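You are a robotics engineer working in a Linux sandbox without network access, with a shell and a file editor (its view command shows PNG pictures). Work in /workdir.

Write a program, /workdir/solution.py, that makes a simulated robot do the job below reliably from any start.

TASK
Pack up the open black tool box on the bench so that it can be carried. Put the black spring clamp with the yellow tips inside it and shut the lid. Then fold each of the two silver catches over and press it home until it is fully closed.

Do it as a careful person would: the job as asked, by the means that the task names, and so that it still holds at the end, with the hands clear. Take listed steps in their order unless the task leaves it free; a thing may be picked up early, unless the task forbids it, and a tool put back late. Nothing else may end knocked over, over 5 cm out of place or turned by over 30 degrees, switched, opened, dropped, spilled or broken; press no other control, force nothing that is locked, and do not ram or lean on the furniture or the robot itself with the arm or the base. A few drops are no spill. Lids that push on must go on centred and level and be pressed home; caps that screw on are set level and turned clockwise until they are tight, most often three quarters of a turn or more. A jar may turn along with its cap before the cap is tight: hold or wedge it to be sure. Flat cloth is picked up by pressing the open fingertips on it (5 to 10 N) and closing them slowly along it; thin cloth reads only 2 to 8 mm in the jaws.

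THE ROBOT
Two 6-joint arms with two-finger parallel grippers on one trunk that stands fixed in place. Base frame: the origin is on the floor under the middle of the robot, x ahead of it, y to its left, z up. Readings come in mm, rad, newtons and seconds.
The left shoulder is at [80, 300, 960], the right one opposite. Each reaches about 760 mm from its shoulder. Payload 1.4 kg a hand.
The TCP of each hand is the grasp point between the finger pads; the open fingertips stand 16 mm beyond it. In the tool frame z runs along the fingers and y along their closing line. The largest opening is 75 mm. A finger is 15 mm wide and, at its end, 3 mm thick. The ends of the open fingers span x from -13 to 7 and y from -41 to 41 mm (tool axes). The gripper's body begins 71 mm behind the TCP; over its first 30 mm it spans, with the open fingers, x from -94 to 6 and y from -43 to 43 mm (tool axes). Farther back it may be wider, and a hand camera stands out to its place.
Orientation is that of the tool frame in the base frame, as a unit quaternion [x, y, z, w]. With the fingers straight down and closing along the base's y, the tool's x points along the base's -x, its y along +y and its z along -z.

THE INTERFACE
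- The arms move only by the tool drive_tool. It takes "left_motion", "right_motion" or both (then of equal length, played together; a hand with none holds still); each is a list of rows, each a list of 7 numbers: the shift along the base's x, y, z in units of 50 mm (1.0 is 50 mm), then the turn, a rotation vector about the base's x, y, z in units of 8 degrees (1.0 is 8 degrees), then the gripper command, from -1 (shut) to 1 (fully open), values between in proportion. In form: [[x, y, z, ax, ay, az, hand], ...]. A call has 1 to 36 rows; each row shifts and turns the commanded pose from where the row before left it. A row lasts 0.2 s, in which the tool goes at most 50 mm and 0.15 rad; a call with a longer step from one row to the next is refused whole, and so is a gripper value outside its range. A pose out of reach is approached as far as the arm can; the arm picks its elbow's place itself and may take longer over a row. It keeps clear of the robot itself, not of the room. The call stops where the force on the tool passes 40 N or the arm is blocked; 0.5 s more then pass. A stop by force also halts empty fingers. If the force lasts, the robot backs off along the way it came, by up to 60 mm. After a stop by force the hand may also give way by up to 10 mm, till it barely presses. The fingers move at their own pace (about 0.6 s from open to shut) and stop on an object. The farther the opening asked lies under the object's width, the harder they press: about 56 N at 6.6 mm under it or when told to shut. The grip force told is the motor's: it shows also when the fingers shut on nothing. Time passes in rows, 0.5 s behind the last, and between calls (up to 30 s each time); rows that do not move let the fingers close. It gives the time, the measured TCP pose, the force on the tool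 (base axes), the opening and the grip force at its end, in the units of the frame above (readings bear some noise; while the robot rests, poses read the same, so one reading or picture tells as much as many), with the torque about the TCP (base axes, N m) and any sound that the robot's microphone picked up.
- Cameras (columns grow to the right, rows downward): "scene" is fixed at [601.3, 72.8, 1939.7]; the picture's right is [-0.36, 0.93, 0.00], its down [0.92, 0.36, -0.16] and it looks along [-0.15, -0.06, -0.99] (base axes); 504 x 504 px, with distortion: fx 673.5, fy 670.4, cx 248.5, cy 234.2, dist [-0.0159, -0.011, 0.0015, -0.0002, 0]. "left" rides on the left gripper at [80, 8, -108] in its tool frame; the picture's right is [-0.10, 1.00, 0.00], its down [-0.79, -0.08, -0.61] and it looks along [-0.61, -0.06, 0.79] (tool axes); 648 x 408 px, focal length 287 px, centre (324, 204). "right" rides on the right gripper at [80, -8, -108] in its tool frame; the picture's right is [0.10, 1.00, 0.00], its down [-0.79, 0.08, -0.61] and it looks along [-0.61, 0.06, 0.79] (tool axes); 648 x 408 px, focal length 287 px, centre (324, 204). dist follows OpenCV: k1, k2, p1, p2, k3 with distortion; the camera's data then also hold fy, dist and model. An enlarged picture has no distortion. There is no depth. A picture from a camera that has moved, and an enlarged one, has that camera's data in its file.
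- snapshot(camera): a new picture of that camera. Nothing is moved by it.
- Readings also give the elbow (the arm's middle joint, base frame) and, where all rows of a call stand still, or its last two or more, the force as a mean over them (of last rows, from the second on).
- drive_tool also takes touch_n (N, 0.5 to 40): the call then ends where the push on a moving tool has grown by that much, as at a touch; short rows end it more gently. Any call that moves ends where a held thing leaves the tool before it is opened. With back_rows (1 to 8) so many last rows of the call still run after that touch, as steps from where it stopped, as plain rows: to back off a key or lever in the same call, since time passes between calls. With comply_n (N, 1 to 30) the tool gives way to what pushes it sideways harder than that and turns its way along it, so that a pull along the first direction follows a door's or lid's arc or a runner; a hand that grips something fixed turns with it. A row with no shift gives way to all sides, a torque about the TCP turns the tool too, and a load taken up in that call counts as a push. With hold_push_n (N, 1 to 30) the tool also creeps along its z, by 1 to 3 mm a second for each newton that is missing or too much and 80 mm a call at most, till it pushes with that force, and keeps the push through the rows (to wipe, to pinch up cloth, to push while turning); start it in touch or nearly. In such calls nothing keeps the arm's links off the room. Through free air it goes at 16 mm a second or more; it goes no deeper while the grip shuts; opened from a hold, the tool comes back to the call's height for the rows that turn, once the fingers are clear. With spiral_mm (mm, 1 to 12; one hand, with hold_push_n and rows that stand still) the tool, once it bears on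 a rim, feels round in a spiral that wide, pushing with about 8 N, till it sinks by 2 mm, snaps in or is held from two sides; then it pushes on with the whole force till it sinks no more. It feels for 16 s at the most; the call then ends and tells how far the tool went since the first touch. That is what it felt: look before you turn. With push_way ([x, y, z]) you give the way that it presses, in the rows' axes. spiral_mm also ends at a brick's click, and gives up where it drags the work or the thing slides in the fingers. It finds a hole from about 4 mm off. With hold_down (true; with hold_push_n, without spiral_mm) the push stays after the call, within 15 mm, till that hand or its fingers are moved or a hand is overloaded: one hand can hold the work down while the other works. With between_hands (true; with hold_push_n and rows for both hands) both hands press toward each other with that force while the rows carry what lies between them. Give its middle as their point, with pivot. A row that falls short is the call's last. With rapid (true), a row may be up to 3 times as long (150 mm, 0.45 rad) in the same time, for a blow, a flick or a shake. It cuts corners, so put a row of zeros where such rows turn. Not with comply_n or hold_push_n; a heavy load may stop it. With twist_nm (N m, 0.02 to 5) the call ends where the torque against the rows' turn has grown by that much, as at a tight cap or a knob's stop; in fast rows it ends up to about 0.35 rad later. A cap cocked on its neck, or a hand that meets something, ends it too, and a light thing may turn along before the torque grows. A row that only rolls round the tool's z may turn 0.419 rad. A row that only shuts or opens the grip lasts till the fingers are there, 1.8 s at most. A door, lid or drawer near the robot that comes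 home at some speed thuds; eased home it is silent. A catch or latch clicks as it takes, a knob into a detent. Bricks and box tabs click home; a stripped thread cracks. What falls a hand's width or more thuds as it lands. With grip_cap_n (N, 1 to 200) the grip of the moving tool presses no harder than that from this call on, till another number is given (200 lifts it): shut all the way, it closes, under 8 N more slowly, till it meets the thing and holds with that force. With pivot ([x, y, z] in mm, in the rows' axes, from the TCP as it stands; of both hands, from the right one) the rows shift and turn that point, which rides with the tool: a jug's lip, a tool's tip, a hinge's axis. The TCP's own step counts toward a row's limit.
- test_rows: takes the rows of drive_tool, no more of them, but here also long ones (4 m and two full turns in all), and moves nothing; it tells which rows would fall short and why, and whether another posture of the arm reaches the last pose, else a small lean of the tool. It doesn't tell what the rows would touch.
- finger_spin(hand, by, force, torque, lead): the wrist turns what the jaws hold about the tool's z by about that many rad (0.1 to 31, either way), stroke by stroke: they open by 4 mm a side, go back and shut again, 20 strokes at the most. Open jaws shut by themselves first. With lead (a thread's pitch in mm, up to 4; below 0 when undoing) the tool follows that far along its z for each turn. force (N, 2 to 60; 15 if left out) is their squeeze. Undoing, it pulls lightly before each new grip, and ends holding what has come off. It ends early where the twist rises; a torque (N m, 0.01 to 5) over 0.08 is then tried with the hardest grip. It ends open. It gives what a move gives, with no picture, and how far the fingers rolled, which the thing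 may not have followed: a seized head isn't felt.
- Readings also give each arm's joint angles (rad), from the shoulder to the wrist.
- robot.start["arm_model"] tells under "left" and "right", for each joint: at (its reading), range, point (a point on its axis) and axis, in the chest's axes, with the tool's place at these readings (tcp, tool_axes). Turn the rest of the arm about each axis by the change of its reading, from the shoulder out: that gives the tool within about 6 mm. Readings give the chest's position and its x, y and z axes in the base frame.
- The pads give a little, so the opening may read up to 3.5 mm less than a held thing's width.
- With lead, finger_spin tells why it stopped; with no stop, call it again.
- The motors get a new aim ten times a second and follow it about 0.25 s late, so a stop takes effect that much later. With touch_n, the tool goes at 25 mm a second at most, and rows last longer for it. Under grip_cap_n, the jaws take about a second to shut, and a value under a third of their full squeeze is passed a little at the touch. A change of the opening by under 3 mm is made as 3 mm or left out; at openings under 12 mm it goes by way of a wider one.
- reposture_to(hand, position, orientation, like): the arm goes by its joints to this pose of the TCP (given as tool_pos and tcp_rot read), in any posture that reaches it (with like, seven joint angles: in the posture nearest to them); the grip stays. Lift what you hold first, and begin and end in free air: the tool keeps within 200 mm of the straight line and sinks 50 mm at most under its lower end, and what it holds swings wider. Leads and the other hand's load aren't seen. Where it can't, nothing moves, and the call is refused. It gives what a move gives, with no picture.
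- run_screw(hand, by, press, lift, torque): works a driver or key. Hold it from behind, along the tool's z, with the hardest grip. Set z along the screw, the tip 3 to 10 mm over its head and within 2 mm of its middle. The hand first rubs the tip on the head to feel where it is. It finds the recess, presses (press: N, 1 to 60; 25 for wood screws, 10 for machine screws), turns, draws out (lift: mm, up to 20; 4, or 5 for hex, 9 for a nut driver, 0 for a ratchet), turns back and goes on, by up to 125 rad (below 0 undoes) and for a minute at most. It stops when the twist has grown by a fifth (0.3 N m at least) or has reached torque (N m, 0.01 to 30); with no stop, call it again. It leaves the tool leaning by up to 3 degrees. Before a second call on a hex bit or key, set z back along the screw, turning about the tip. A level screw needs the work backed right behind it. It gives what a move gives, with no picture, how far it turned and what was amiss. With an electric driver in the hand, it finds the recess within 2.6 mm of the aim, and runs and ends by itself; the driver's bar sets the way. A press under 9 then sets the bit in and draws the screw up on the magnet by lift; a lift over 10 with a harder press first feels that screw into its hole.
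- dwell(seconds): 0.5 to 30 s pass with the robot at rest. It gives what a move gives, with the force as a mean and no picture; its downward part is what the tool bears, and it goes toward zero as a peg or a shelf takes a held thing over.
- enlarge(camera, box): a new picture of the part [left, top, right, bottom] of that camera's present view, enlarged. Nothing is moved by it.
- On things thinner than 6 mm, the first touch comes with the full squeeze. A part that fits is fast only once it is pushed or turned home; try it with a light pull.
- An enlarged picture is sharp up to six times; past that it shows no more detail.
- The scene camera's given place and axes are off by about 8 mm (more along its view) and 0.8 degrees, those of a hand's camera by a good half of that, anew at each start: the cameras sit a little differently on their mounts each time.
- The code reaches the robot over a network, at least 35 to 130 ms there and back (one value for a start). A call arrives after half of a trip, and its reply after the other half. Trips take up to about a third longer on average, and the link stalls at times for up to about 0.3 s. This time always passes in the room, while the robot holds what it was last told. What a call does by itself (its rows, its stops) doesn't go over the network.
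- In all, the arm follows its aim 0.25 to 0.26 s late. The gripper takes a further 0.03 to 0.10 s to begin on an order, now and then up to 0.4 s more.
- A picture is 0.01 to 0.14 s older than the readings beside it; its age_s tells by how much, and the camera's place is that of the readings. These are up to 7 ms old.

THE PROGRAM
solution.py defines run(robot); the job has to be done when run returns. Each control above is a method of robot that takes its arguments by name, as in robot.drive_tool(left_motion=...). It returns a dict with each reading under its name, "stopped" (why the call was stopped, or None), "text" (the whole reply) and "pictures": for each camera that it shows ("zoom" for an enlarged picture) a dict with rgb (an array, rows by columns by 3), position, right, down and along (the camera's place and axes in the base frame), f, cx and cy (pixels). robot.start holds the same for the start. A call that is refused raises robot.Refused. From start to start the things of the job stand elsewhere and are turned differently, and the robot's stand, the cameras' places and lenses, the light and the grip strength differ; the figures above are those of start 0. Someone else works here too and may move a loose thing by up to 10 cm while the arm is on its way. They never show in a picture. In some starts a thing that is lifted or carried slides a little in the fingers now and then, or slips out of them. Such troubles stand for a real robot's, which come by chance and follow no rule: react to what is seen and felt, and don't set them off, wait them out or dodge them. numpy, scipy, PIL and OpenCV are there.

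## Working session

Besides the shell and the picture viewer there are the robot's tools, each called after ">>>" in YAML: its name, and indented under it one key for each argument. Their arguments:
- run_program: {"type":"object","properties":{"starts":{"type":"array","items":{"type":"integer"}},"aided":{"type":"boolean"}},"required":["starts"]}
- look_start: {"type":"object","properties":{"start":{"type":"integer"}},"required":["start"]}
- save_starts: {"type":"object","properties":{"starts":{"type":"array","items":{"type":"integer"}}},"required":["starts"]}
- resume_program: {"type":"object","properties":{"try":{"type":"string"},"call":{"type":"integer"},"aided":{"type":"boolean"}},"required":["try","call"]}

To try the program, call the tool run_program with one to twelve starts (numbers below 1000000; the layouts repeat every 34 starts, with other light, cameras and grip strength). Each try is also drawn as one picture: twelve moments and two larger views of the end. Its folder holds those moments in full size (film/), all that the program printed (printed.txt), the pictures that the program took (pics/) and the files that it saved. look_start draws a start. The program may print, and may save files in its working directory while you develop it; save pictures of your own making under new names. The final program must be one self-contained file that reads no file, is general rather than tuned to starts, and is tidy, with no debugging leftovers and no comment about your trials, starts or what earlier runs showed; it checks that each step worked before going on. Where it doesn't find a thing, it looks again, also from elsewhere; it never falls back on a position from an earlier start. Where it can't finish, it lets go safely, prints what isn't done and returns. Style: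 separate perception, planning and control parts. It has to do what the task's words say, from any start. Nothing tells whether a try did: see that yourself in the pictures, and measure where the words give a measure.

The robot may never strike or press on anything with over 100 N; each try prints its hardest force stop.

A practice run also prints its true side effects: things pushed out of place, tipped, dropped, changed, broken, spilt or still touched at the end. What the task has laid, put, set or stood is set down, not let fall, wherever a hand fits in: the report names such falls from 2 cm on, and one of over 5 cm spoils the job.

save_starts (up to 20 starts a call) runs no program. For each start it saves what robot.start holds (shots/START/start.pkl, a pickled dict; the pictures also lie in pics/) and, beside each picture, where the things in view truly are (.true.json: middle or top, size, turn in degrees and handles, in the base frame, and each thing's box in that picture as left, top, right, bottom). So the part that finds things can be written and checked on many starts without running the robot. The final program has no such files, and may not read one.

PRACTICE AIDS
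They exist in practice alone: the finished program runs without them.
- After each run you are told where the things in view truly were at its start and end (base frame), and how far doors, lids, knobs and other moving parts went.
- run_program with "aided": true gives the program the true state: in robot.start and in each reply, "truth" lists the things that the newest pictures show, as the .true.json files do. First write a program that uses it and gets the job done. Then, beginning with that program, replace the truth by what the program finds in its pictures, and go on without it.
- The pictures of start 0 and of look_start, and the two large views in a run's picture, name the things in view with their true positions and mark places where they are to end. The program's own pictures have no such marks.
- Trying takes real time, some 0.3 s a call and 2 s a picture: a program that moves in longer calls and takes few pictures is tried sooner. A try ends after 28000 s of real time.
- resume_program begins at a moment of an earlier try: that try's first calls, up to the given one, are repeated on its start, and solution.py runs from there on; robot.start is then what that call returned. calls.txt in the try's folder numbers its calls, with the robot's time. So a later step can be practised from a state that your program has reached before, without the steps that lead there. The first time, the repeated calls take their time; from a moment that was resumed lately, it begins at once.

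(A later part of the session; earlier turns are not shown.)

```bash
cd /workdir && cat src/p3_finding.py src/p3b_eyes.py src/p4_planning.py
```

```text
BOX_SEEN, CLAMP_SEEN, CLAMP_SEEN_FROM_ABOVE = 0.55, 0.45, 0.62  # the share of the edges that has to be found


class Sighting:
    """Where a thing was seen, how the camera is truly turned against its reading, and how well that fits."""

    def __init__(self, pose, twist, fit):
        self.pose, self.twist, self.support, self.count = pose, twist, fit.support, fit.count
        self.merit = fit.support * fit.count


def locate(view, pivot, edges_for, guess, spread, guesses=None):
    """Fits a level thing near a guess. The spread is of its x, y, z and yaw and of the camera's turn about a pivot."""

    def thing(x):
        return Pose(guess.p + x[..., :3], turn(x[..., 3:4] * Z) @ guess.R)

    def camera_for(x):
        twist = turn(x[..., 4:])
        return thing(x).inverse() @ Pose(pivot + twist @ (view.pose.p - pivot), twist @ view.pose.R)

    fit = fit_model(view, edges_for, camera_for, spread, guesses)
    return Sighting(thing(fit.x), turn(fit.x[4:]), fit)


def fit_mount(view, hand, opening):
    """The camera's true place on the hand, from where it sees the fingers, and how well that fits."""
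    mount, edges = hand.inverse() @ view.pose, finger_edges(opening)
    fit = fit_model(view, lambda camera: edges, mount.nudged, (4, 4, 4, 0.007, 0.007, 0.007))
    return mount.nudged(fit.x), fit.support


def hide_hand(view, hand, opening):
    for side in (-1, 1):
        view.hide(hand.place([(x, side * (opening / 2 + y), z) for z, low, thickness in FINGER
                              for x in (low, FINGER_EDGE) for y in (0, thickness)]))
    view.hide(hand.place(grid([-96, FINGER_EDGE], [-55, 55], [-64, -100])))


def hide_box(view, box, lid, catches):
    for solid in box_solids(lid):
        view.hide(box.place(solid))
    for place, angle in zip(CATCH_PLACES, catches):
        plate = grid([-CATCH_HALF_WIDTH, CATCH_HALF_WIDTH], [CATCH_FACE], [0, CATCH_LENGTH])
        view.hide(catch_pose(box, place, angle).place(plate))


def search_box(view, lid, catches):
    """Looks for the box all over the part of the bench that the arms reach, in the scene camera's view."""
    middle = Pose((560, 0, BENCH_HEIGHT))
    guesses = grid(np.arange(-180, 181, 12), np.arange(-240, 241, 12), [0], np.radians(np.arange(-36, 37, 4)), [0], [0], [0])
    look = box_edges(view, lid, catches)
    rough = locate(view, middle.p, look, middle, (150, 150, 5, 0.5, 0.002, 0.002, 0.002), guesses)
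    return locate(view, rough.pose.p, look, rough.pose, (10, 10, 10, 0.03, 0.01, 0.01, 0.001))


def plan_view(view, centre, half_size, cell):
    """A picture's maps and usable part as seen from straight above on a level square; rows run along y."""
    steps = np.arange(-half_size, half_size + cell / 2, cell)
    points = centre + np.stack([*np.meshgrid(steps, steps), np.zeros((len(steps), len(steps)))], -1)
    pixels = view.project(points)
    return points, sample(view.maps, pixels), view.shows(pixels)


def clamp_guesses(view, centre, half_size, channels, count=4, cell=3.0):
    """The poses around a point at which the picture looks most like the clamp."""
    points, maps, usable = plan_view(view, centre + CLAMP_LEVEL * Z, half_size + 90, cell)
    narrow = cv2.morphologyEx(maps, cv2.MORPH_BLACKHAT, cv2.getStructuringElement(cv2.MORPH_ELLIPSE, (11, 11)))
    narrow = cv2.GaussianBlur(np.clip(narrow[..., :2] / [1.0, 0.7], 0, 1) * usable[..., None], (0, 0), 1.0)
    lines = {SHADE: (CLAMP_ARM[1:], CLAMP_ARM[1:] * MIRROR), YELLOW: (CLAMP_SLEEVE, CLAMP_SLEEVE * MIRROR, CLAMP_JAWS)}
    yaws, reach = np.radians(np.arange(0, 360, 6)), int(100 / cell)
    scores = np.zeros((len(yaws),) + usable.shape)
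    for channel in channels:
        for line in lines[channel]:
            spots = resample(line, 4)[0][:, :3]
            for score, yaw in zip(scores, yaws):
                columns, rows, _ = np.round(spots @ turn(yaw * Z).T / cell).astype(int).T + reach
                kernel = np.zeros((2 * reach + 1,) * 2)
                np.add.at(kernel, (rows, columns), 1 / len(spots))
                score += cv2.filter2D(narrow[..., channel], -1, kernel, borderType=cv2.BORDER_CONSTANT)
    guesses = []
    for _ in range(count):
        index, row, column = np.unravel_index(np.argmax(scores), scores.shape)
        guesses.append(Pose.flat(*points[row, column, :2], centre[2], yaws[index]))
        alike = np.cos(yaws - yaws[index]) > 0.85
        scores[alike, max(row - 8, 0):row + 9, max(column - 8, 0):column + 9] = 0
    return guesses


def search_clamp(view, pivot, centre, half_size, twist, in_box=False):
    """Looks for the clamp around a point of the bench or, by its yellow parts alone, of the box's floor."""
    channels = (YELLOW,) if in_box else (SHADE, YELLOW)
    edges_for = clamp_edges(view)
    sightings = [locate(view, guess.p if pivot is None else pivot, edges_for, guess, (8, 8, 6, 0.08, twist, twist, 0.001))
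                 for guess in clamp_guesses(view, centre, half_size, channels)]
    return max(sightings, key=lambda sighting: sighting.merit)


def find_litter(view, clamp, half_size=160.0, cell=4.0):
    """Balls over whatever else stands out from the bench around the clamp."""
    points, maps, usable = plan_view(view, clamp.p + 9 * Z, half_size, cell)
    white = (60 * (maps[..., BLUE] - 3)).clip(0, 255).astype(np.uint8)
    filled = np.where(usable, white, np.median(white[usable])).astype(np.uint8)
    contrast = (white - cv2.medianBlur(filled, 15).astype(float)) / 60
    marked = (usable & ((contrast > 0.25) | (contrast < -0.6))).astype(np.uint8)
    spots = points[cv2.erode(marked, np.ones((3, 3))) > 0]
    balls = np.pad(spots, ((0, 0), (0, 1)), constant_values=8.0)
    balls = balls[ball_gap(balls[:, None], place_balls(clamp, clamp_balls())) > 3]
    return balls[np.unique(np.round(balls[:, :2] / 7), axis=0, return_index=True)[1]]


class Eyes:
    """The cameras. The room is mapped as the fixed camera sees it; a hand's camera tells where that hand is in it."""

    def __init__(self, robot, room):
        self.robot, self.room, self.scene_pose = robot, room, None
        for arm in room.arms:
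            self.check_mount(arm, robot.start["pictures"][arm.side])

    @staticmethod
    def check_mount(arm, picture):
        """Learns where the camera sits on a hand from a picture of its open fingers, unless that is well known."""
        if arm.mount_support < 0.8 and arm.opening > FULL_OPENING - 5:
            mount, support = fit_mount(View(picture), arm.kinematics.forward(arm.angles), arm.opening)
            if support > max(arm.mount_support, 0.5):
                arm.mount, arm.mount_support = mount, support

    def picture(self, camera):
        return self.robot.snapshot(camera=camera)["pictures"][camera]

    def view(self, arm=None, picture=None):
        """A view from a hand's camera or else from the fixed one, with the robot masked out."""
        picture = picture or self.picture(arm.side if arm else "scene")
        view = View(picture, arm.pose @ arm.mount if arm else self.scene_pose)
        for each in self.room.arms:
            if each is arm:
                hide_hand(view, arm.pose, arm.opening)
            else:
                view.hide_balls(each.balls(each.angles, np.vstack([hand_balls(each.opening), each.load])), 14)
        return view

    def find_box(self):
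        """Finds the box from above; its standing on the bench sets the fixed camera right."""
        view = self.view()
        seen = search_box(view, self.room.lid, self.room.catches)
        if seen.support < BOX_SEEN:
            return False
        self.room.box = Pose((*seen.pose.p[:2], BENCH_HEIGHT), seen.pose.R)
        self.scene_pose = Pose(self.room.box.p + seen.twist @ (view.pose.p - seen.pose.p), seen.twist @ view.pose.R)
        return True

    def watch_box(self):
        """Follows the box from above; tells by how much it has been moved."""
        view, box = self.view(), self.room.box
        edges_for = box_edges(view, self.room.lid, self.room.catches)
        seen = max((locate(view, box.p, edges_for, box, (shift, shift, 0.1, shift / 300, 1e-4, 1e-4, 1e-4))
                    for shift in (4, 60)), key=lambda sighting: sighting.merit)
        moved = box.distance_to(seen.pose, BOX_HALF_LENGTH)
        if seen.support < BOX_SEEN or moved < 4:
            return 0.0
        self.room.box = Pose((*seen.pose.p[:2], BENCH_HEIGHT), seen.pose.R)
        return moved

    def sight_box(self, arm, doubt, lids=(), picture=None):
        """Sets a hand right, which may be off by about `doubt` mm, by how its camera sees the box.

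        If the lid may also stand at other angles, it is taken to be at the one that fits best.
        """
        picture = picture or self.picture(arm.side)
        self.check_mount(arm, picture)
        view, hand, room = self.view(arm, picture), arm.pose, self.room
        spread = doubt * np.array([1, 1, 0.7, 0.001, 0.003, 0.003, 0.003])
        sightings = {lid: locate(view, hand.p, box_edges(view, lid, room.catches), room.box, spread)
                     for lid in (room.lid, *lids)}
        lid, seen = max(sightings.items(), key=lambda item: item[1].support)
        if seen.support < BOX_SEEN or seen.count < 100:
            return False
        room.lid = lid
        arm.correct(room.box @ seen.pose.inverse() @ Pose(hand.p, seen.twist @ hand.R))
        return True

    def find_clamp(self, arm=None):
        """Searches a new view for the clamp: in the box, then on the bench around it."""
        view, room = self.view(arm), self.room
        pivot, twist = (arm.pose.p, 0.01) if arm else (None, 0.001)
        inside = search_clamp(view, pivot, room.box.at(BOX_FLOOR * Z), BOX_HALF_LENGTH, twist, in_box=True)
        hide_box(view, room.box, room.lid, room.catches)
        outside = search_clamp(view, pivot, room.box.at(150 * Y), 330, twist)
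        seen = max(inside, outside, key=lambda sighting: sighting.merit)
        if seen.support < (CLAMP_SEEN if arm else CLAMP_SEEN_FROM_ABOVE) or seen.count < 40:
            return False
        floor = BENCH_HEIGHT + BOX_FLOOR * room.is_in_box(seen.pose.p)
        room.clamp = Pose((*seen.pose.p[:2], floor), seen.pose.R)
        if not arm and not room.is_in_box(seen.pose.p):
            room.litter = find_litter(view, room.clamp)
        return True

    def sight_clamp(self, arm):
        """Looks at the clamp from close by. The box, if it shows, and the clamp's lying flat set the hand right."""
        picture, room = self.picture(arm.side), self.room
        self.sight_box(arm, 10, picture=picture)
        view, hand = self.view(arm, picture), arm.pose
        hide_box(view, room.box, room.lid, room.catches)
        seen = max(locate(view, hand.p, clamp_edges(view), room.clamp, (8, 8, 6, 0.06, 0.012, 0.012, 0.001)),
                   search_clamp(view, hand.p, room.clamp.p, 130, 0.012), key=lambda sighting: sighting.merit)
        if seen.support < CLAMP_SEEN or seen.count < 35:
            return False
        rise = (room.clamp.p[2] - seen.pose.p[2]) * Z
        arm.correct(Pose(hand.p + rise, seen.twist @ hand.R))
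        room.clamp = seen.pose.shifted(rise)
        return True

    def held_pose(self, arm, guess):
        """How the clamp sits in a hand, in the tool frame; None if it is not seen there."""
        view = self.view(arm)
        fit = fit_model(view, clamp_edges(view), lambda x: guess.nudged(x).inverse() @ arm.mount,
                        (6, 4, 6, 0.08, 0.15, 0.08))
        return guess.nudged(fit.x) if fit.support > CLAMP_SEEN and fit.count > 40 else None
# =============================================================================== planning

JOINTS = [0, 1, 3, 4, 5, 6]
JOINT_MARGIN = np.radians(3)
TRAVEL_CLEARANCE = 30.0
CLUTTER_HEIGHT = 105.0
STIFFNESS = np.array([80e3, 80e3, 80e3, 10e3, 10e3, 10e3])  # of the joints, N mm / rad
HARDEST_PUSH = 35.0  # N


class Mishap(Exception):
    """A step has gone wrong or cannot be done as things stand."""


class Kinematics:
    """One arm: a turning base, three parallel hinges, a sideways hinge and a roll."""

    def __init__(self, start, side):
        model = start["arm_model"][side]
        chest = Pose(start["chest position"], Rotation.from_matrix(np.transpose(start["chest axes"])).as_matrix())
        base, shoulder, elbow, hinge, swivel, roll = chest.place(model["point"])[JOINTS]
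        axes = unit(model["axis"])[JOINTS] @ chest.R.T
        tool = chest @ Pose(model["tcp"], Rotation.from_matrix(np.transpose(model["tool_axes"])).as_matrix())
        wrist = swivel + axes[4] * dot(roll - swivel, axes[4])
        self.base = np.r_[base[:2], shoulder[2]]
        self.lengths = np.linalg.norm(np.diff([self.base, shoulder, elbow, hinge, wrist], axis=0), axis=1)
        self.wrist = tool.local(wrist)
        angles = self.solve(tool)
        signs = np.sign(dot(self.jacobian(angles)[3:].T, axes))
        travel = (np.array(model["range"]) - np.array(model["at"])[:, None])[JOINTS]
        self.low, self.high = np.sort(angles[:, None] + signs[:, None] * travel).T

    @staticmethod
    def plane(swing):
        """The level direction in which the arm points, and the normal of its plane."""
        out = np.cos(swing)[..., None] * X + np.sin(swing)[..., None] * Y
        return out, np.cross(Z, out)

    def solve(self, pose):
        """The joint angles of a pose; out of reach, the elbow is straight."""
        offset, upper, fore, last = self.lengths
        wrist = pose.at(self.wrist) - self.base
        swing = np.arctan2(wrist[..., 1], wrist[..., 0])
        out, normal = self.plane(swing)
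        x, z = pose.R[..., 0], pose.R[..., 2]
        link = unit(z - dot(z, normal)[..., None] * normal)
        ahead, up = dot(wrist - last * link, out) - offset, (wrist - last * link)[..., 2]
        elbow = np.arccos(np.clip((ahead ** 2 + up ** 2 - upper ** 2 - fore ** 2) / (2 * upper * fore), -1, 1))
        shoulder = np.arctan2(ahead, up) - np.arctan2(fore * np.sin(elbow), upper + fore * np.cos(elbow))
        pitch = (np.arctan2(dot(link, out), link[..., 2]) - shoulder - elbow + np.pi) % (2 * np.pi) - np.pi
        level = np.cross(normal, link)
        roll = np.arctan2(dot(np.cross(x, level), z), dot(x, level))
        return np.stack([swing, shoulder, elbow, pitch, -np.arcsin(dot(z, normal).clip(-1, 1)), roll], -1)

    def links(self, angles):
        """The places of shoulder, elbow, last hinge and wrist."""
        out, _ = self.plane(angles[..., 0])
        slopes = np.cumsum(angles[..., 1:4], -1)[..., None]
        ways = np.concatenate([out[..., None, :], np.sin(slopes) * out[..., None, :] + np.cos(slopes) * Z], -2)
        return self.base + np.cumsum(self.lengths[:, None] * ways, -2)

    def forward(self, angles):
        _, normal = self.plane(angles[..., 0])
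        places = self.links(angles)
        link = unit(places[..., 3, :] - places[..., 2, :])
        swivel, roll = angles[..., 4:5], angles[..., 5:6]
        z, level = np.cos(swivel) * link - np.sin(swivel) * normal, np.cross(normal, link)
        x = np.cos(roll) * level - np.sin(roll) * np.cross(z, level)
        axes = np.stack([x, np.cross(z, x), z], -1)
        return Pose(places[..., 3, :] - axes @ self.wrist, axes)

    def jacobian(self, angles, point=(0, 0, 0)):
        """How a point of the tool shifts (mm) and how the tool turns (rad) with each joint."""
        poses = self.forward(angles + 1e-5 * np.eye(7, 6)) @ Pose(point)
        return np.column_stack([poses[6].change_to(poses[joint]) for joint in range(6)]) / 1e-5

    def margin(self, angles):
        """How far the joints are from their limits and the elbow from being straight (rad)."""
        return np.minimum(np.minimum(angles - self.low, self.high - angles).min(-1), (angles[..., 2] - 0.23) / 2)


def hand_balls(opening):
    """The hand as balls (x, y, z, radius) in the tool frame: fingers, body, motor, wrist and camera."""
    fingers = np.pad(finger_points(opening), ((0, 0), (0, 1)))
    body = grid(np.linspace(-90, 1, 5), np.linspace(-39, 39, 4), [-73, -92], [7])
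    rest = [(-44, 0, -110, 31), (-44, 0, -135, 31), (-44, 0, -170, 44), (88, 8, -120, 21)]
    return np.vstack([fingers, body, rest, grid([0, 20, 40, 60], [6], [-122], [9])])


ROUGH_HAND = np.array([(-10, 0, -20, 50), (-44, 0, -85, 70), (-44, 0, -170, 44), (88, 8, -120, 21)], float)
NO_BALLS = np.zeros((0, 4))


def place_balls(pose, balls):
    centres = pose.place(balls[:, :3])
    return np.concatenate([centres, np.broadcast_to(balls[:, 3:], centres.shape[:-1] + (1,))], -1)


def ball_gap(balls, others):
    """The least gap between two sets of balls."""
    apart = np.linalg.norm(balls[..., :, None, :3] - others[..., None, :, :3], axis=-1)
    return (apart - balls[..., :, None, 3] - others[..., None, :, 3]).min((-1, -2), initial=1e3)


def block_distance(points, low, high):
    """Signed distance from an upright block."""
    low, high = np.array(low), np.array(high)
    excess = np.abs(points - (low + high) / 2) - (high - low) / 2
    return np.linalg.norm(np.maximum(excess, 0), axis=-1) + np.minimum(excess.max(-1), 0)


class Arm:
    """What is known of one arm. `angles` are its readings and `aim` is the posture that it has been told to take.

    The hand truly lies off its readings by `shift` and by `wrist_error` in its last joints.
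    """

    def __init__(self, start, side):
        self.side, self.kinematics = side, Kinematics(start, side)
        self.shift, self.wrist_error = np.zeros(3), np.zeros(6)
        self.read(start)
        self.aim, self.grip, self.load = self.angles, FULL_OPENING, NO_BALLS
        self.mount, self.mount_support = self.pose.inverse() @ View(start["pictures"][side]).pose, 0.0

    def read(self, reply):
        axes = Rotation.from_quat(reply[f"{self.side}_tcp_rot"]).as_matrix()
        self.angles = self.kinematics.solve(Pose(reply[f"{self.side}_tool_pos"], axes))
        self.opening, self.force = reply[f"{self.side}_grip_width"], np.array(reply[f"{self.side}_force"])
        self.is_held_back = np.linalg.norm(self.force) > 22 or np.linalg.norm(reply[f"{self.side}_wrist_torque"]) > 0.6

    @property
    def pose(self):
        return self.pose_at(self.angles)

    def pose_at(self, angles):
        return Pose(self.kinematics.forward(angles).p + self.shift, self.kinematics.forward(angles + self.wrist_error).R)

    def angles_for(self, pose):
        axes = self.kinematics.forward(self.kinematics.solve(pose) - self.wrist_error).R
        return self.kinematics.solve(Pose(pose.p - self.shift, axes))

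    def margin(self, angles):
        """How far the joints are from their limits, as read and truly: a nearly straight elbow bends the wrist more."""
        true = angles + self.wrist_error
        true[..., 3] += 0.036 / np.maximum(angles[..., 2], 0.1)
        return np.minimum(self.kinematics.margin(angles), self.kinematics.margin(true))

    def correct(self, pose):
        """Takes this as the hand's true pose at its present readings."""
        self.shift = pose.p - self.kinematics.forward(self.angles).p
        axes = self.kinematics.jacobian(self.angles)[3:, 3:]
        for _ in range(2):
            self.wrist_error[3:] += np.linalg.solve(axes.T @ axes + 0.2 * np.eye(3), axes.T @ self.pose.change_to(pose)[3:])

    def balls(self, angles, hand):
        """The arm's links, the motor that stands out from its wrist and the given balls of its hand."""
        at = np.array([0.5, 0.75, 1, 1.2, 1.4, 1.6, 1.8, 2, 2.5, 3])
        joints, (_, normal) = self.kinematics.links(angles), self.kinematics.plane(angles[..., 0])
        centres = np.clip(1 - np.abs(at[:, None] - np.arange(4)), 0, 1) @ joints + self.shift
        centres[..., -1, :] += 45 * np.cross(unit(joints[..., 3, :] - joints[..., 2, :]), normal)
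        links = np.concatenate([centres, np.full(centres.shape[:-1] + (1,), 44.0)], -1)
        return np.concatenate([place_balls(self.pose_at(angles), hand), links], -2)


class Room:
    """What stands in an arm's way: the bench, the box, the clamp, the things behind the box and the robot."""

    def __init__(self, arms, box=None):
        self.arms, self.box, self.clamp, self.litter = arms, box, None, NO_BALLS
        self.lid, self.catches = LID_OPEN, [CATCH_OPEN, CATCH_OPEN]

    def is_in_box(self, point):
        return bool((np.abs(self.box.local(point)[:2]) < (BOX_HALF_LENGTH, BOX_HALF_WIDTH)).all())

    def distance(self, points, without=()):
        """How far points are from the nearest part of the room; parts may be left out by name."""
        local = self.box.local(points)
        size = np.array([BOX_HALF_LENGTH, BOX_HALF_WIDTH, BOX_HEIGHT])
        inner = size[:2] - BOX_WALL - BOX_TAPER / 2
        cover = lid_pose(Pose(), self.lid).local(local)
        parts = {
            "bench": local[..., 2],
            "box": np.maximum(block_distance(local, size * [-1, -1, 0], size),
                              -block_distance(local, (*-inner, -1e3), (*inner, 1e3))),
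            "lid": np.minimum(block_distance(cover, (-LID_HALF_LENGTH, 2, 0), (LID_HALF_LENGTH, LID_DEPTH, LID_HEIGHT)),
                              block_distance(cover, *LID_HANDLE)),
            "clutter": np.minimum(block_distance(local, (-280, -900, 0), (600, -size[1] - 60, CLUTTER_HEIGHT)),
                                  block_distance(local, (size[0] + 20, -900, 0), (600, 0, CLUTTER_HEIGHT))),
            "trunk": block_distance(points, (-150, -400, 0), (130, 400, 930)),
        }
        for index, (place, angle) in enumerate(zip(CATCH_PLACES, self.catches)):
            plate = catch_pose(Pose(), place, angle).local(local)
            parts[f"catch {index}"] = block_distance(plate, (-CATCH_HALF_WIDTH - 2, 0, -8),
                                                     (CATCH_HALF_WIDTH + 2, CATCH_FACE + 6, CATCH_LENGTH + 4))
        if self.clamp is not None:
            parts["clamp"] = block_distance(self.clamp.local(points), (-86, -47, 0), (69, 47, 24))
        return np.min([distance for name, distance in parts.items() if name not in without], axis=0)

    def gap(self, balls, without=()):
        return (self.distance(balls[..., :3], without) - balls[..., 3]).min(-1)

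    def clearance(self, arm, angles, hand=None, without=()):
        """How clear of the room and of the other arm these postures are, by default with the hand as it is."""
        if hand is None:
            hand = np.vstack([hand_balls(max(arm.opening, arm.grip)), arm.load])
        other = self.arms[arm is self.arms[0]]
        apart = ball_gap(arm.balls(angles, ROUGH_HAND), other.balls(other.angles, ROUGH_HAND))
        return np.minimum(self.gap(arm.balls(angles, hand), without), apart - 10)


def tool_axes(tilts, headings, rolls):
    """Tool orientations: leaning from straight down by a tilt toward a heading, then rolled (degrees)."""
    tilt, heading, roll = grid(tilts, headings, rolls).T
    return Rotation.from_euler("ZYZ", np.c_[heading, 180 - tilt, roll], degrees=True).as_matrix()


def any_tool_axes(step):
    """Orientations all over the lower half, and a little above it, about `step` degrees apart."""
    return np.concatenate([
        tool_axes([tilt], np.linspace(0, 360, max(1, round(360 * np.sin(np.radians(tilt)) / step)), endpoint=False),
                  np.arange(0, 360, step)) for tilt in np.arange(0, 101, step)])


def between(start, end, step=0.04):
    """Joint angles at short steps from one posture to another, without the first."""
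    count = int(np.abs(end - start).max() / step) + 1
    return start + (end - start) * (np.arange(1, count + 1) / count)[:, None]


def plan_route(room, arm, goal):
    """Postures through which the arm gets to a goal posture in the clear."""
    start, kinematics = arm.angles, arm.kinematics
    ends = np.array([start, goal])
    tips, near = kinematics.forward(ends).p, room.clearance(arm, ends) - 2

    def is_free(first, last):
        angles = between(first, last)
        away = np.linalg.norm(kinematics.forward(angles).p[:, None] - tips, axis=-1)
        needed = np.minimum(TRAVEL_CLEARANCE, (near + 0.2 * np.maximum(away - 20, 0)).min(1))
        return all((room.clearance(arm, angles[part::4]) > needed[part::4]).all() for part in range(min(4, len(angles))))

    if is_free(start, goal):
        return [goal]
    random = np.random.default_rng(0)
    stops = start + random.random((1500, 1)) * (goal - start)
    stops += random.normal(size=stops.shape) * random.uniform(0.05, 0.6, (len(stops), 1))
    stops = stops[arm.margin(stops) > JOINT_MARGIN]
    stops = stops[room.clearance(arm, stops) > TRAVEL_CLEARANCE]
    detour = (np.linalg.norm(stops[:, None] - ends, axis=-1)
              + np.linalg.norm(kinematics.forward(stops).p[:, None] - tips, axis=-1) / 200).sum(1)
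    after_start, before_goal = [], []
    for stop in stops[np.argsort(detour)]:
        reached, leads_on = is_free(start, stop), is_free(stop, goal)
        if reached and leads_on:
            return [stop, goal]
        if reached or leads_on:
            for other in (before_goal if reached else after_start)[:12]:
                if is_free(stop, other):
                    return [stop, other, goal] if reached else [other, stop, goal]
            (after_start if reached else before_goal).append(stop)
    raise Mishap(f"no free way for the {arm.side} arm")
```

```bash
cd /workdir && cat src/p5_moves.py src/p6_control.py
```

```text
def best_first(scores, count):
    """The indices of the highest finite scores."""
    order = np.argsort(-scores)[:count]
    return order[np.isfinite(scores[order])]


def ease(arm, angles):
    """A score for postures: higher away from the joints' limits, and minus infinity too near to them."""
    margin = arm.margin(angles)
    return np.where(margin > JOINT_MARGIN, np.minimum(np.degrees(margin), 10.0), -np.inf)


def straight(arm, pose, step=8.0):
    """Postures that take the hand along a straight line to a pose."""
    change = arm.pose.change_to(pose)
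    count = int(np.linalg.norm(change[:3]) / step) + 1
    return arm.angles_for(arm.pose.nudged(change * np.arange(1, count + 1)[:, None] / count))


def raised(arm, pose, height):
    """The posture above a pose, the tool leaning outward as little as the arm's reach asks."""
    _, normal = arm.kinematics.plane(arm.angles_for(pose)[0])
    leans = np.radians(np.arange(0, 50, 2))[:, None]
    angles = arm.angles_for(Pose(pose.p + height * Z + 0 * leans, turn(-leans * normal) @ pose.R))
    return angles[np.argmax(arm.margin(angles) > JOINT_MARGIN)]


def plan_lift(arm):
    """Postures that raise a hand from the bench and draw it aside."""
    rise = max(BENCH_HEIGHT + 155 - arm.pose.p[2], 0)
    aside = np.sign(arm.kinematics.base[1]) * Y
    return [raised(arm, arm.pose.shifted(rise * (0.5 * max(share - 0.25, 0) * aside - share / 6 * X)), rise * share)
            for share in (0.25, 0.5, 0.75, 1)]


def plan_look(room, arm, target, distance, way):
    """A posture from which the hand's camera sees a point over its fingers, looking about along `way`."""
    axes = any_tool_axes(10)
    sights = axes @ arm.mount.R @ unit((0, -0.25, 1))
    angles = arm.angles_for(Pose(target - distance * sights - axes @ arm.mount.p, axes))
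    scores = ease(arm, angles) + 60 * dot(sights, unit(way)) - np.linalg.norm(angles - arm.angles, axis=1)
    chosen = best_first(scores, 1000)
    free = room.clearance(arm, angles[chosen], hand_balls(FULL_OPENING)) > TRAVEL_CLEARANCE + 10
    if not free.any():
        raise Mishap(f"the {arm.side} hand finds no place to look from")
    return angles[chosen[np.argmax(free)]]


# Places to grip the clamp: x, y, heading of the closing line, width, half the span of the contacts, opening, merit.
GRIPS = np.array([(16, 0, 90, 53, 20, 75, 0), (58, 0, 90, 17, 0, 42, -9),
                  (-25, 24.5, 75, 14, 0, 40, -4), (-25, -24.5, 105, 14, 0, 40, -4),
                  (-48, 34, 81, 21, 3, 46, -5), (-48, -34, 99, 21, 3, 46, -5),
                  (-66, 37.5, 83, 16, 0, 42, -8), (-66, -37.5, 97, 16, 0, 42, -8)], float)
PAD_MIDDLE, TIP_HEIGHT = -2.0, 1.5


class Grasp:
    """A way to take the clamp: down at `wide` with the fingers open, then at `snug` with them nearly shut."""

    def __init__(self, grip, wide, snug, held):
        self.width, self.opening = grip[3], grip[5]
        self.wide, self.snug, self.held = wide, snug, held

    def move(self, motion):
        self.wide, self.snug = motion @ self.wide, motion @ self.snug

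    def way_in(self, arm):
        """Postures from above the clamp down to it, the last of them along the fingers."""
        back = -self.wide.R[:, 2]
        return np.array([raised(arm, self.wide.shifted(along * back), up)
                         for along, up in ((50, 30), (40, 12), (28, 0), (14, 0), (0, 0))])


def hand_at_bench(axes, spot, opening):
    """Hand poses with a spot of the clamp between the pads and the lowest fingertip just above the bench,
    and how far the fingertips then reach past the spot."""
    lowest = ((finger_points(opening) - PAD_MIDDLE * X) @ axes[:, 2].T).min(0)
    along = (CLAMP_LEVEL + lowest - TIP_HEIGHT) / axes[:, 2, 2]
    return Pose(spot - PAD_MIDDLE * axes[..., 0] - along[:, None] * axes[..., 2], axes), FINGERTIP[2] - along


def grasp_options(room, arm, grip):
    """Scored grasps at one place of the clamp. A hand that closes askew turns the clamp by that much."""
    x, y, heading, width, span, opening, merit = grip
    skews = np.arange(-30, 31, 10) if span < 10 else [0]
    skew, flip, lean, pitch = grid(skews, [0, 180], np.arange(-32, 33, 4), np.arange(-49, 50, 7)).T
    yaws = np.degrees(room.clamp.yaw) + heading - 90 + skew + flip
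    axes = Rotation.from_euler("ZXY", np.c_[yaws, lean, 180 + pitch], degrees=True).as_matrix()
    spot = room.clamp.at((x, y, CLAMP_LEVEL))
    (wide, _), (snug, depth) = hand_at_bench(axes, spot, opening), hand_at_bench(axes, spot, width + 8)
    angles = arm.angles_for(wide)
    scores = (merit + 0.7 * ease(arm, angles) - (0.25 + span / 40) * np.abs(lean) - 0.12 * np.abs(skew)
              - 0.003 * pitch ** 2 + np.where(depth - span * np.abs(np.sin(np.radians(lean))) > 4, 0, -np.inf))
    chosen = best_first(scores, 800)
    hand, own, loose = hand_balls(opening), clamp_balls(), ("bench", "clamp")
    around = np.minimum(room.clearance(arm, angles[chosen], hand, loose),
                        room.gap(arm.balls(angles[chosen], hand[hand[:, 2] < -40]), ("clamp",)) - 2)
    chosen, around = chosen[around > 6][:150], around[around > 6][:150]
    turned = turn(np.radians(skew[chosen])[:, None] * Z)
    clamps = Pose(spot + turned @ (room.clamp.p - spot), turned @ room.clamp.R)
    fingers = place_balls(wide[chosen], hand[hand[:, 2] > -60])
    lying, swept = place_balls(room.clamp, own), place_balls(clamps, own)
    beside = ball_gap(fingers, lying)
    scores = (scores[chosen] + np.minimum(beside, 9) + 0.4 * np.minimum(around, 20)
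              + 1.5 * np.minimum(ball_gap(fingers, room.litter), 8) + np.minimum(ball_gap(swept, room.litter), 0))
    fit = (beside > 3) & (room.gap(swept, loose) > min(room.gap(lying, loose), 10) - 1)
    return [(scores[rank], Grasp(grip, wide[index], snug[index], snug[index].inverse() @ clamps[rank]))
            for rank, index in enumerate(chosen) if fit[rank]]


def plan_grasp(room, arm):
    """The best grasp from which the clamp can also be laid in the box."""
    options = [option for grip in GRIPS for option in grasp_options(room, arm, grip)]
    best_score, best, tried = -np.inf, None, 0
    for score, grasp in sorted(options, key=lambda option: -option[0]):
        if score < best_score or (best and tried > 25):
            break
        way_in = grasp.way_in(arm)
        if (np.isfinite(ease(arm, way_in)).all()
                and room.clearance(arm, way_in, hand_balls(grasp.opening), ("bench", "clamp")).min() > 5):
            tried += 1
            laying = plan_laying(room, arm, grasp.held, grasp.width)
            if laying and score - laying.cost > best_score:
                best_score, best = score - laying.cost, grasp
    if best is None:
        raise Mishap("the clamp lies where the hand cannot take it")
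    return best


Laying = namedtuple("Laying", "cost pose way_in")


def plan_laying(room, arm, held, width):
    """The hand's pose that lays the held clamp on the box's floor, and postures from over the rim down to it."""
    tilts = np.vstack([(0, 0, 0)] + [np.radians(tilt) * turn(heading * Z) @ X for tilt in (6, 13, 22)
                                     for heading in np.arange(8) * np.pi / 4])
    x, y, yaw, tilt = grid(np.arange(-110, 61, 24), [-20, 5, 30], np.arange(24) * np.pi / 12, range(len(tilts))).T
    axes = turn(tilts)[tilt.astype(int)] @ turn(yaw[:, None] * Z)
    load = place_balls(held, clamp_balls())
    lowest = np.vstack([clamp_balls()[:, :3], held.local(finger_points(width))]) @ axes[:, 2].T
    lowest[:len(load)] -= CLAMP_LEVEL
    drop = -lowest.min(0)
    hands = room.box @ Pose(np.c_[x, y, BOX_FLOOR + drop], axes) @ held.inverse()
    angles = arm.angles_for(hands)
    ends = np.abs(Pose(np.c_[x, y, 0 * x], axes).place([(-85, 47, 12), (-85, -47, 12), (69, 0, 12)])[..., :2]).max(1)
    spare = (np.array([BOX_HALF_LENGTH, BOX_HALF_WIDTH]) - BOX_TAPER - BOX_WALL - ends).min(1)
    costs = (0.5 * (10 - ease(arm, angles)) + 0.7 * drop + 0.3 * np.maximum(28 - spare, 0)
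             + 0.5 * np.linalg.norm(angles - arm.angles, axis=1))
    chosen = best_first(np.where(spare > 8, -costs, -np.inf), 400)
    hand, loose = np.vstack([hand_balls(min(width + 20, FULL_OPENING)), load]), ("bench", "clamp")
    gaps = room.clearance(arm, angles[chosen], hand, loose)
    costs = np.where(gaps > 10, costs[chosen] + 0.3 * np.maximum(28 - gaps, 0), np.inf)
    for rank in best_first(-costs, 20):
        pose = hands[chosen[rank]]
        way_in = np.array([raised(arm, pose, height) for height in np.linspace(BOX_HEIGHT + 40, 12, 8)])
        if np.isfinite(ease(arm, way_in)).all() and room.clearance(arm, way_in, hand, loose).min() > 10:
            return Laying(costs[rank], pose, way_in)
    return None


def plan_straddle(room, arm):
    """Hand poses that take the lid's near end between the open fingers and go down with it; the first and the
    last lie beside the box. Toward the end the fingers dip, so that the lid slides off without being dragged."""
    best_score, best = -np.inf, None
    for reach, flip in grid([175, 155, 135], [1, -1]):
        poses, lowest = [], np.degrees(46 / reach)
        for angle in np.linspace(room.lid, lowest, 20):
            dip, depth = (np.interp(angle, (lowest, 55), ends) for ends in ((np.radians(42), 0), (25, 30)))
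            edge = Pose((-LID_HALF_LENGTH, reach, (LID_HEIGHT - FULL_OPENING) / 2 + 1), turn(dip * Y))
            hand = Pose((depth - FINGERTIP[2], 0, FULL_OPENING / 2), np.column_stack([flip * Y, flip * Z, X]))
            poses.append(lid_pose(room.box, angle) @ edge @ hand)
        back = -60 * room.box.R[:, 0]
        poses = [poses[0].shifted(back), *poses, poses[-1].shifted(back)]
        angles = np.array([arm.angles_for(pose) for pose in poses])
        score = ease(arm, angles).min() + reach / 10
        if score > best_score and room.clearance(arm, angles, hand_balls(FULL_OPENING), ("lid",)).min() > 0:
            best_score, best = score, poses
    if best is None:
        raise Mishap("the lid is out of reach")
    return best


def fold_path(room, index):
    """Places of the fingertips that go in under a catch and swing it up against the lid."""
    turns, radii = np.array([(-25, 105), (-35, 78), *((angle, 54) for angle in (-48, -30)),
                             *((angle, 50) for angle in range(-12, 73, 12))], float).T
    return room.box.place(np.c_[np.full(len(turns), CATCH_PLACES[index]), radii * np.cos(np.radians(turns)),
                                radii * np.sin(np.radians(turns))] + (0, *CATCH_HINGE))


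def tip_at(tip, axes):
    """The hand's pose with its fingertips at a place."""
    return Pose(tip - axes @ FINGERTIP, axes)


def give(arm, angles, force):
    """How far the soft joints give when the fingertips push with a force."""
    return arm.kinematics.jacobian(angles, FINGERTIP)[:3].T @ force / STIFFNESS


def plan_touch(room, arm, stages, way):
    """The tool's axes for taking the shut fingertips through stages and pressing along `way` at the last.

    A stage is a place of the fingertips and the names of the room's parts that are not in the way then.
    """
    axes = any_tool_axes(7.5)
    axes = axes[axes[..., 2] @ way > 0.4]
    postures = [arm.angles_for(tip_at(tip, axes)) for tip, _ in stages]
    scores = 40 * axes[..., 2] @ way + np.min([ease(arm, angles) for angles in postures], axis=0)
    chosen = best_first(scores, 1200)
    hand = hand_balls(0)
    gaps = np.min([room.clearance(arm, angles[chosen], hand[hand[:, 2] < -5], without)
                   for angles, (_, without) in zip(postures, stages)], axis=0)
    for rank in best_first(np.where(gaps > 4, scores[chosen] + 0.8 * np.minimum(gaps, 14), -np.inf), 300):
        angles = postures[-1][chosen[rank]]
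        if arm.margin(angles + give(arm, angles, HARDEST_PUSH * way)) > 0:
            return axes[chosen[rank]]
    raise Mishap(f"the {arm.side} fingertips do not reach their place")


# ================================================================================ control

FRICTION_LAG = np.array([0.003, 0.007, 0.007, 0.006, 0.007, 0.006])  # rad
ROWS_PER_CALL = 36
MOST_PUSH_STEPS = 28
PUSH_STEP = 2.5  # N


def paced(paths, speed, rest):
    """Cuts the arms' equally long paths into rows of at most `speed` mm that start and end gently."""
    sizes = []
    for arm, path in paths.items():
        poses = arm.kinematics.forward(path)
        turns = turn_vector(poses.R[1:] @ np.swapaxes(poses.R[:-1], 1, 2))
        sizes += [np.linalg.norm(np.diff(poses.p, axis=0), axis=1), 300 * np.linalg.norm(turns, axis=1)]
    ends = np.r_[0, np.cumsum(np.max(sizes, axis=0) + 1e-6)]
    time = np.r_[np.linspace(0, 1, int(1.5 * ends[-1] / speed) + 2), np.ones(rest)]
    marks = ends[-1] * time ** 2 * (3 - 2 * time)
    return {arm: np.column_stack([np.interp(marks, ends, joint) for joint in path.T]) for arm, path in paths.items()}


def rows_for(arm, aims):
    """The rows of drive_tool that lead from the first of these aims through the others."""
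    poses = arm.kinematics.forward(aims)
    turns = np.degrees(turn_vector(poses.R[1:] @ np.swapaxes(poses.R[:-1], 1, 2)))
    grip = np.full(len(turns), 2 * arm.grip / FULL_OPENING - 1)
    return np.column_stack([np.diff(poses.p, axis=0) / 50, turns / 8, grip]).tolist()


def is_strained(arm):
    """Whether an arm pushes nearly so hard, or is so far off its aim, that the robot would stop it."""
    aimed, reached = arm.kinematics.forward(np.array([arm.aim, arm.angles])).p
    return np.linalg.norm(arm.force) > HARDEST_PUSH or np.linalg.norm(aimed - reached) > 112


class Rig:
    """Moves the arms, and counts the clicks that it hears."""

    def __init__(self, robot, room):
        self.robot, self.room, self.clicks = robot, room, 0

    def drive(self, ways, speed, rest=0):
        """Takes the arms' aims through equally long lists of joint angles; `rest` still rows follow."""
        paths = {arm: np.vstack([np.linspace(arm.aim, way[0], 10), *way[1:]]) for arm, way in ways.items()}
        steps = paced(paths, speed, rest)
        for first in range(0, len(next(iter(steps.values()))) - 1, ROWS_PER_CALL):
            aims = {arm: path[first:first + ROWS_PER_CALL + 1] for arm, path in steps.items()}
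            try:
                reply = self.robot.drive_tool(**{f"{arm.side}_motion": rows_for(arm, aims[arm]) for arm in aims})
            except self.robot.Refused as refusal:
                raise Mishap(f"a move was refused ({refusal})") from refusal
            self.clicks += reply["text"].count("click")
            for arm in self.room.arms:
                arm.read(reply)
                arm.aim = arm.angles if reply["stopped"] else aims.get(arm, [arm.aim])[-1]
            if reply["stopped"]:
                raise Mishap(f"a move was cut short ({reply['stopped']})")

    def set_grip(self, arm, opening):
        arm.grip = float(opening)
        self.drive({arm: [arm.aim]}, 10, rest=2)

    def follow(self, arm, postures, speed, touching=False):
        """Goes through postures, aiming beyond each by what friction holds the joints back.

        What else a free arm ends off its aim is sag, which the next moves make up for.
        """
        path = [arm.angles]
        for posture in postures:
            path += list(between(path[-1], posture))
        heading = np.clip(np.diff(path, axis=0) / 0.0007, -1, 1)
        self.drive({arm: path[1:] + FRICTION_LAG * heading}, speed)
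        if not touching and not arm.is_held_back:
            lag = np.where(np.abs(heading[-1]) == 1, heading[-1], (arm.aim - arm.angles) / FRICTION_LAG)
            arm.aim = arm.angles + FRICTION_LAG * lag.clip(-1, 1)

    def settle(self, arm, goal, tolerance=2.5):
        """Brings the hand right to a posture that it is near."""
        for _ in range(2):
            shifts = arm.kinematics.jacobian(arm.angles)[:3] * (goal - arm.angles)
            if np.linalg.norm(shifts.sum(1)) < tolerance:
                break
            self.follow(arm, [np.where(np.linalg.norm(shifts, axis=0) > tolerance / 2, goal, arm.angles)], 10)

    def travel(self, arm, goal):
        """Goes to a posture along a free route."""
        for stop in plan_route(self.room, arm, goal):
            self.follow(arm, [stop], 25 if len(arm.load) else 40)

    def lower(self, arm, pose):
        """Sinks to a pose, and on past it till what the hand holds rests on something."""
        for depth in (7, 14, 21):
            goal = pose.shifted(-depth * Z)
            self.follow(arm, straight(arm, goal), 5, touching=True)
            if arm.pose.p[2] - goal.p[2] > 3.5:
                return

    def press(self, ways):
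        """Pushes with the arms' fingertips along their ways, evenly and ever harder, and lets up at a click.

        The joints are aimed off by as much as the push makes them give, and the fingertips are kept from sliding.
        """
        def tip(arm):
            return arm.kinematics.forward(arm.angles) @ Pose(FINGERTIP)

        clicks, aims, tips = self.clicks, {arm: [arm.aim] for arm in ways}, {arm: tip(arm) for arm in ways}
        for _ in range(MOST_PUSH_STEPS):
            pushes = {arm: max(-dot(arm.force, way), 0) for arm, way in ways.items()}
            errors = {arm: tip(arm).change_to(tips[arm]) for arm in ways}
            missed = any(-dot(errors[arm][:3], way) > 40 + pushes[arm] for arm, way in ways.items())
            if self.clicks > clicks or missed or any(is_strained(arm) for arm in ways):
                break
            steps = {}
            for arm, way in ways.items():
                more = np.clip(min(pushes.values()) + PUSH_STEP + 1 - pushes[arm], 0, PUSH_STEP)
                slide = np.r_[0.6 * (errors[arm][:3] - way * dot(errors[arm][:3], way)), 0.3 * errors[arm][3:]]
                back = np.linalg.solve(arm.kinematics.jacobian(arm.angles, FINGERTIP), slide)
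                steps[arm] = [arm.aim + give(arm, arm.angles, more * way) + back]
            self.drive(steps, 10, rest=2)
        self.drive(aims, 12)
```

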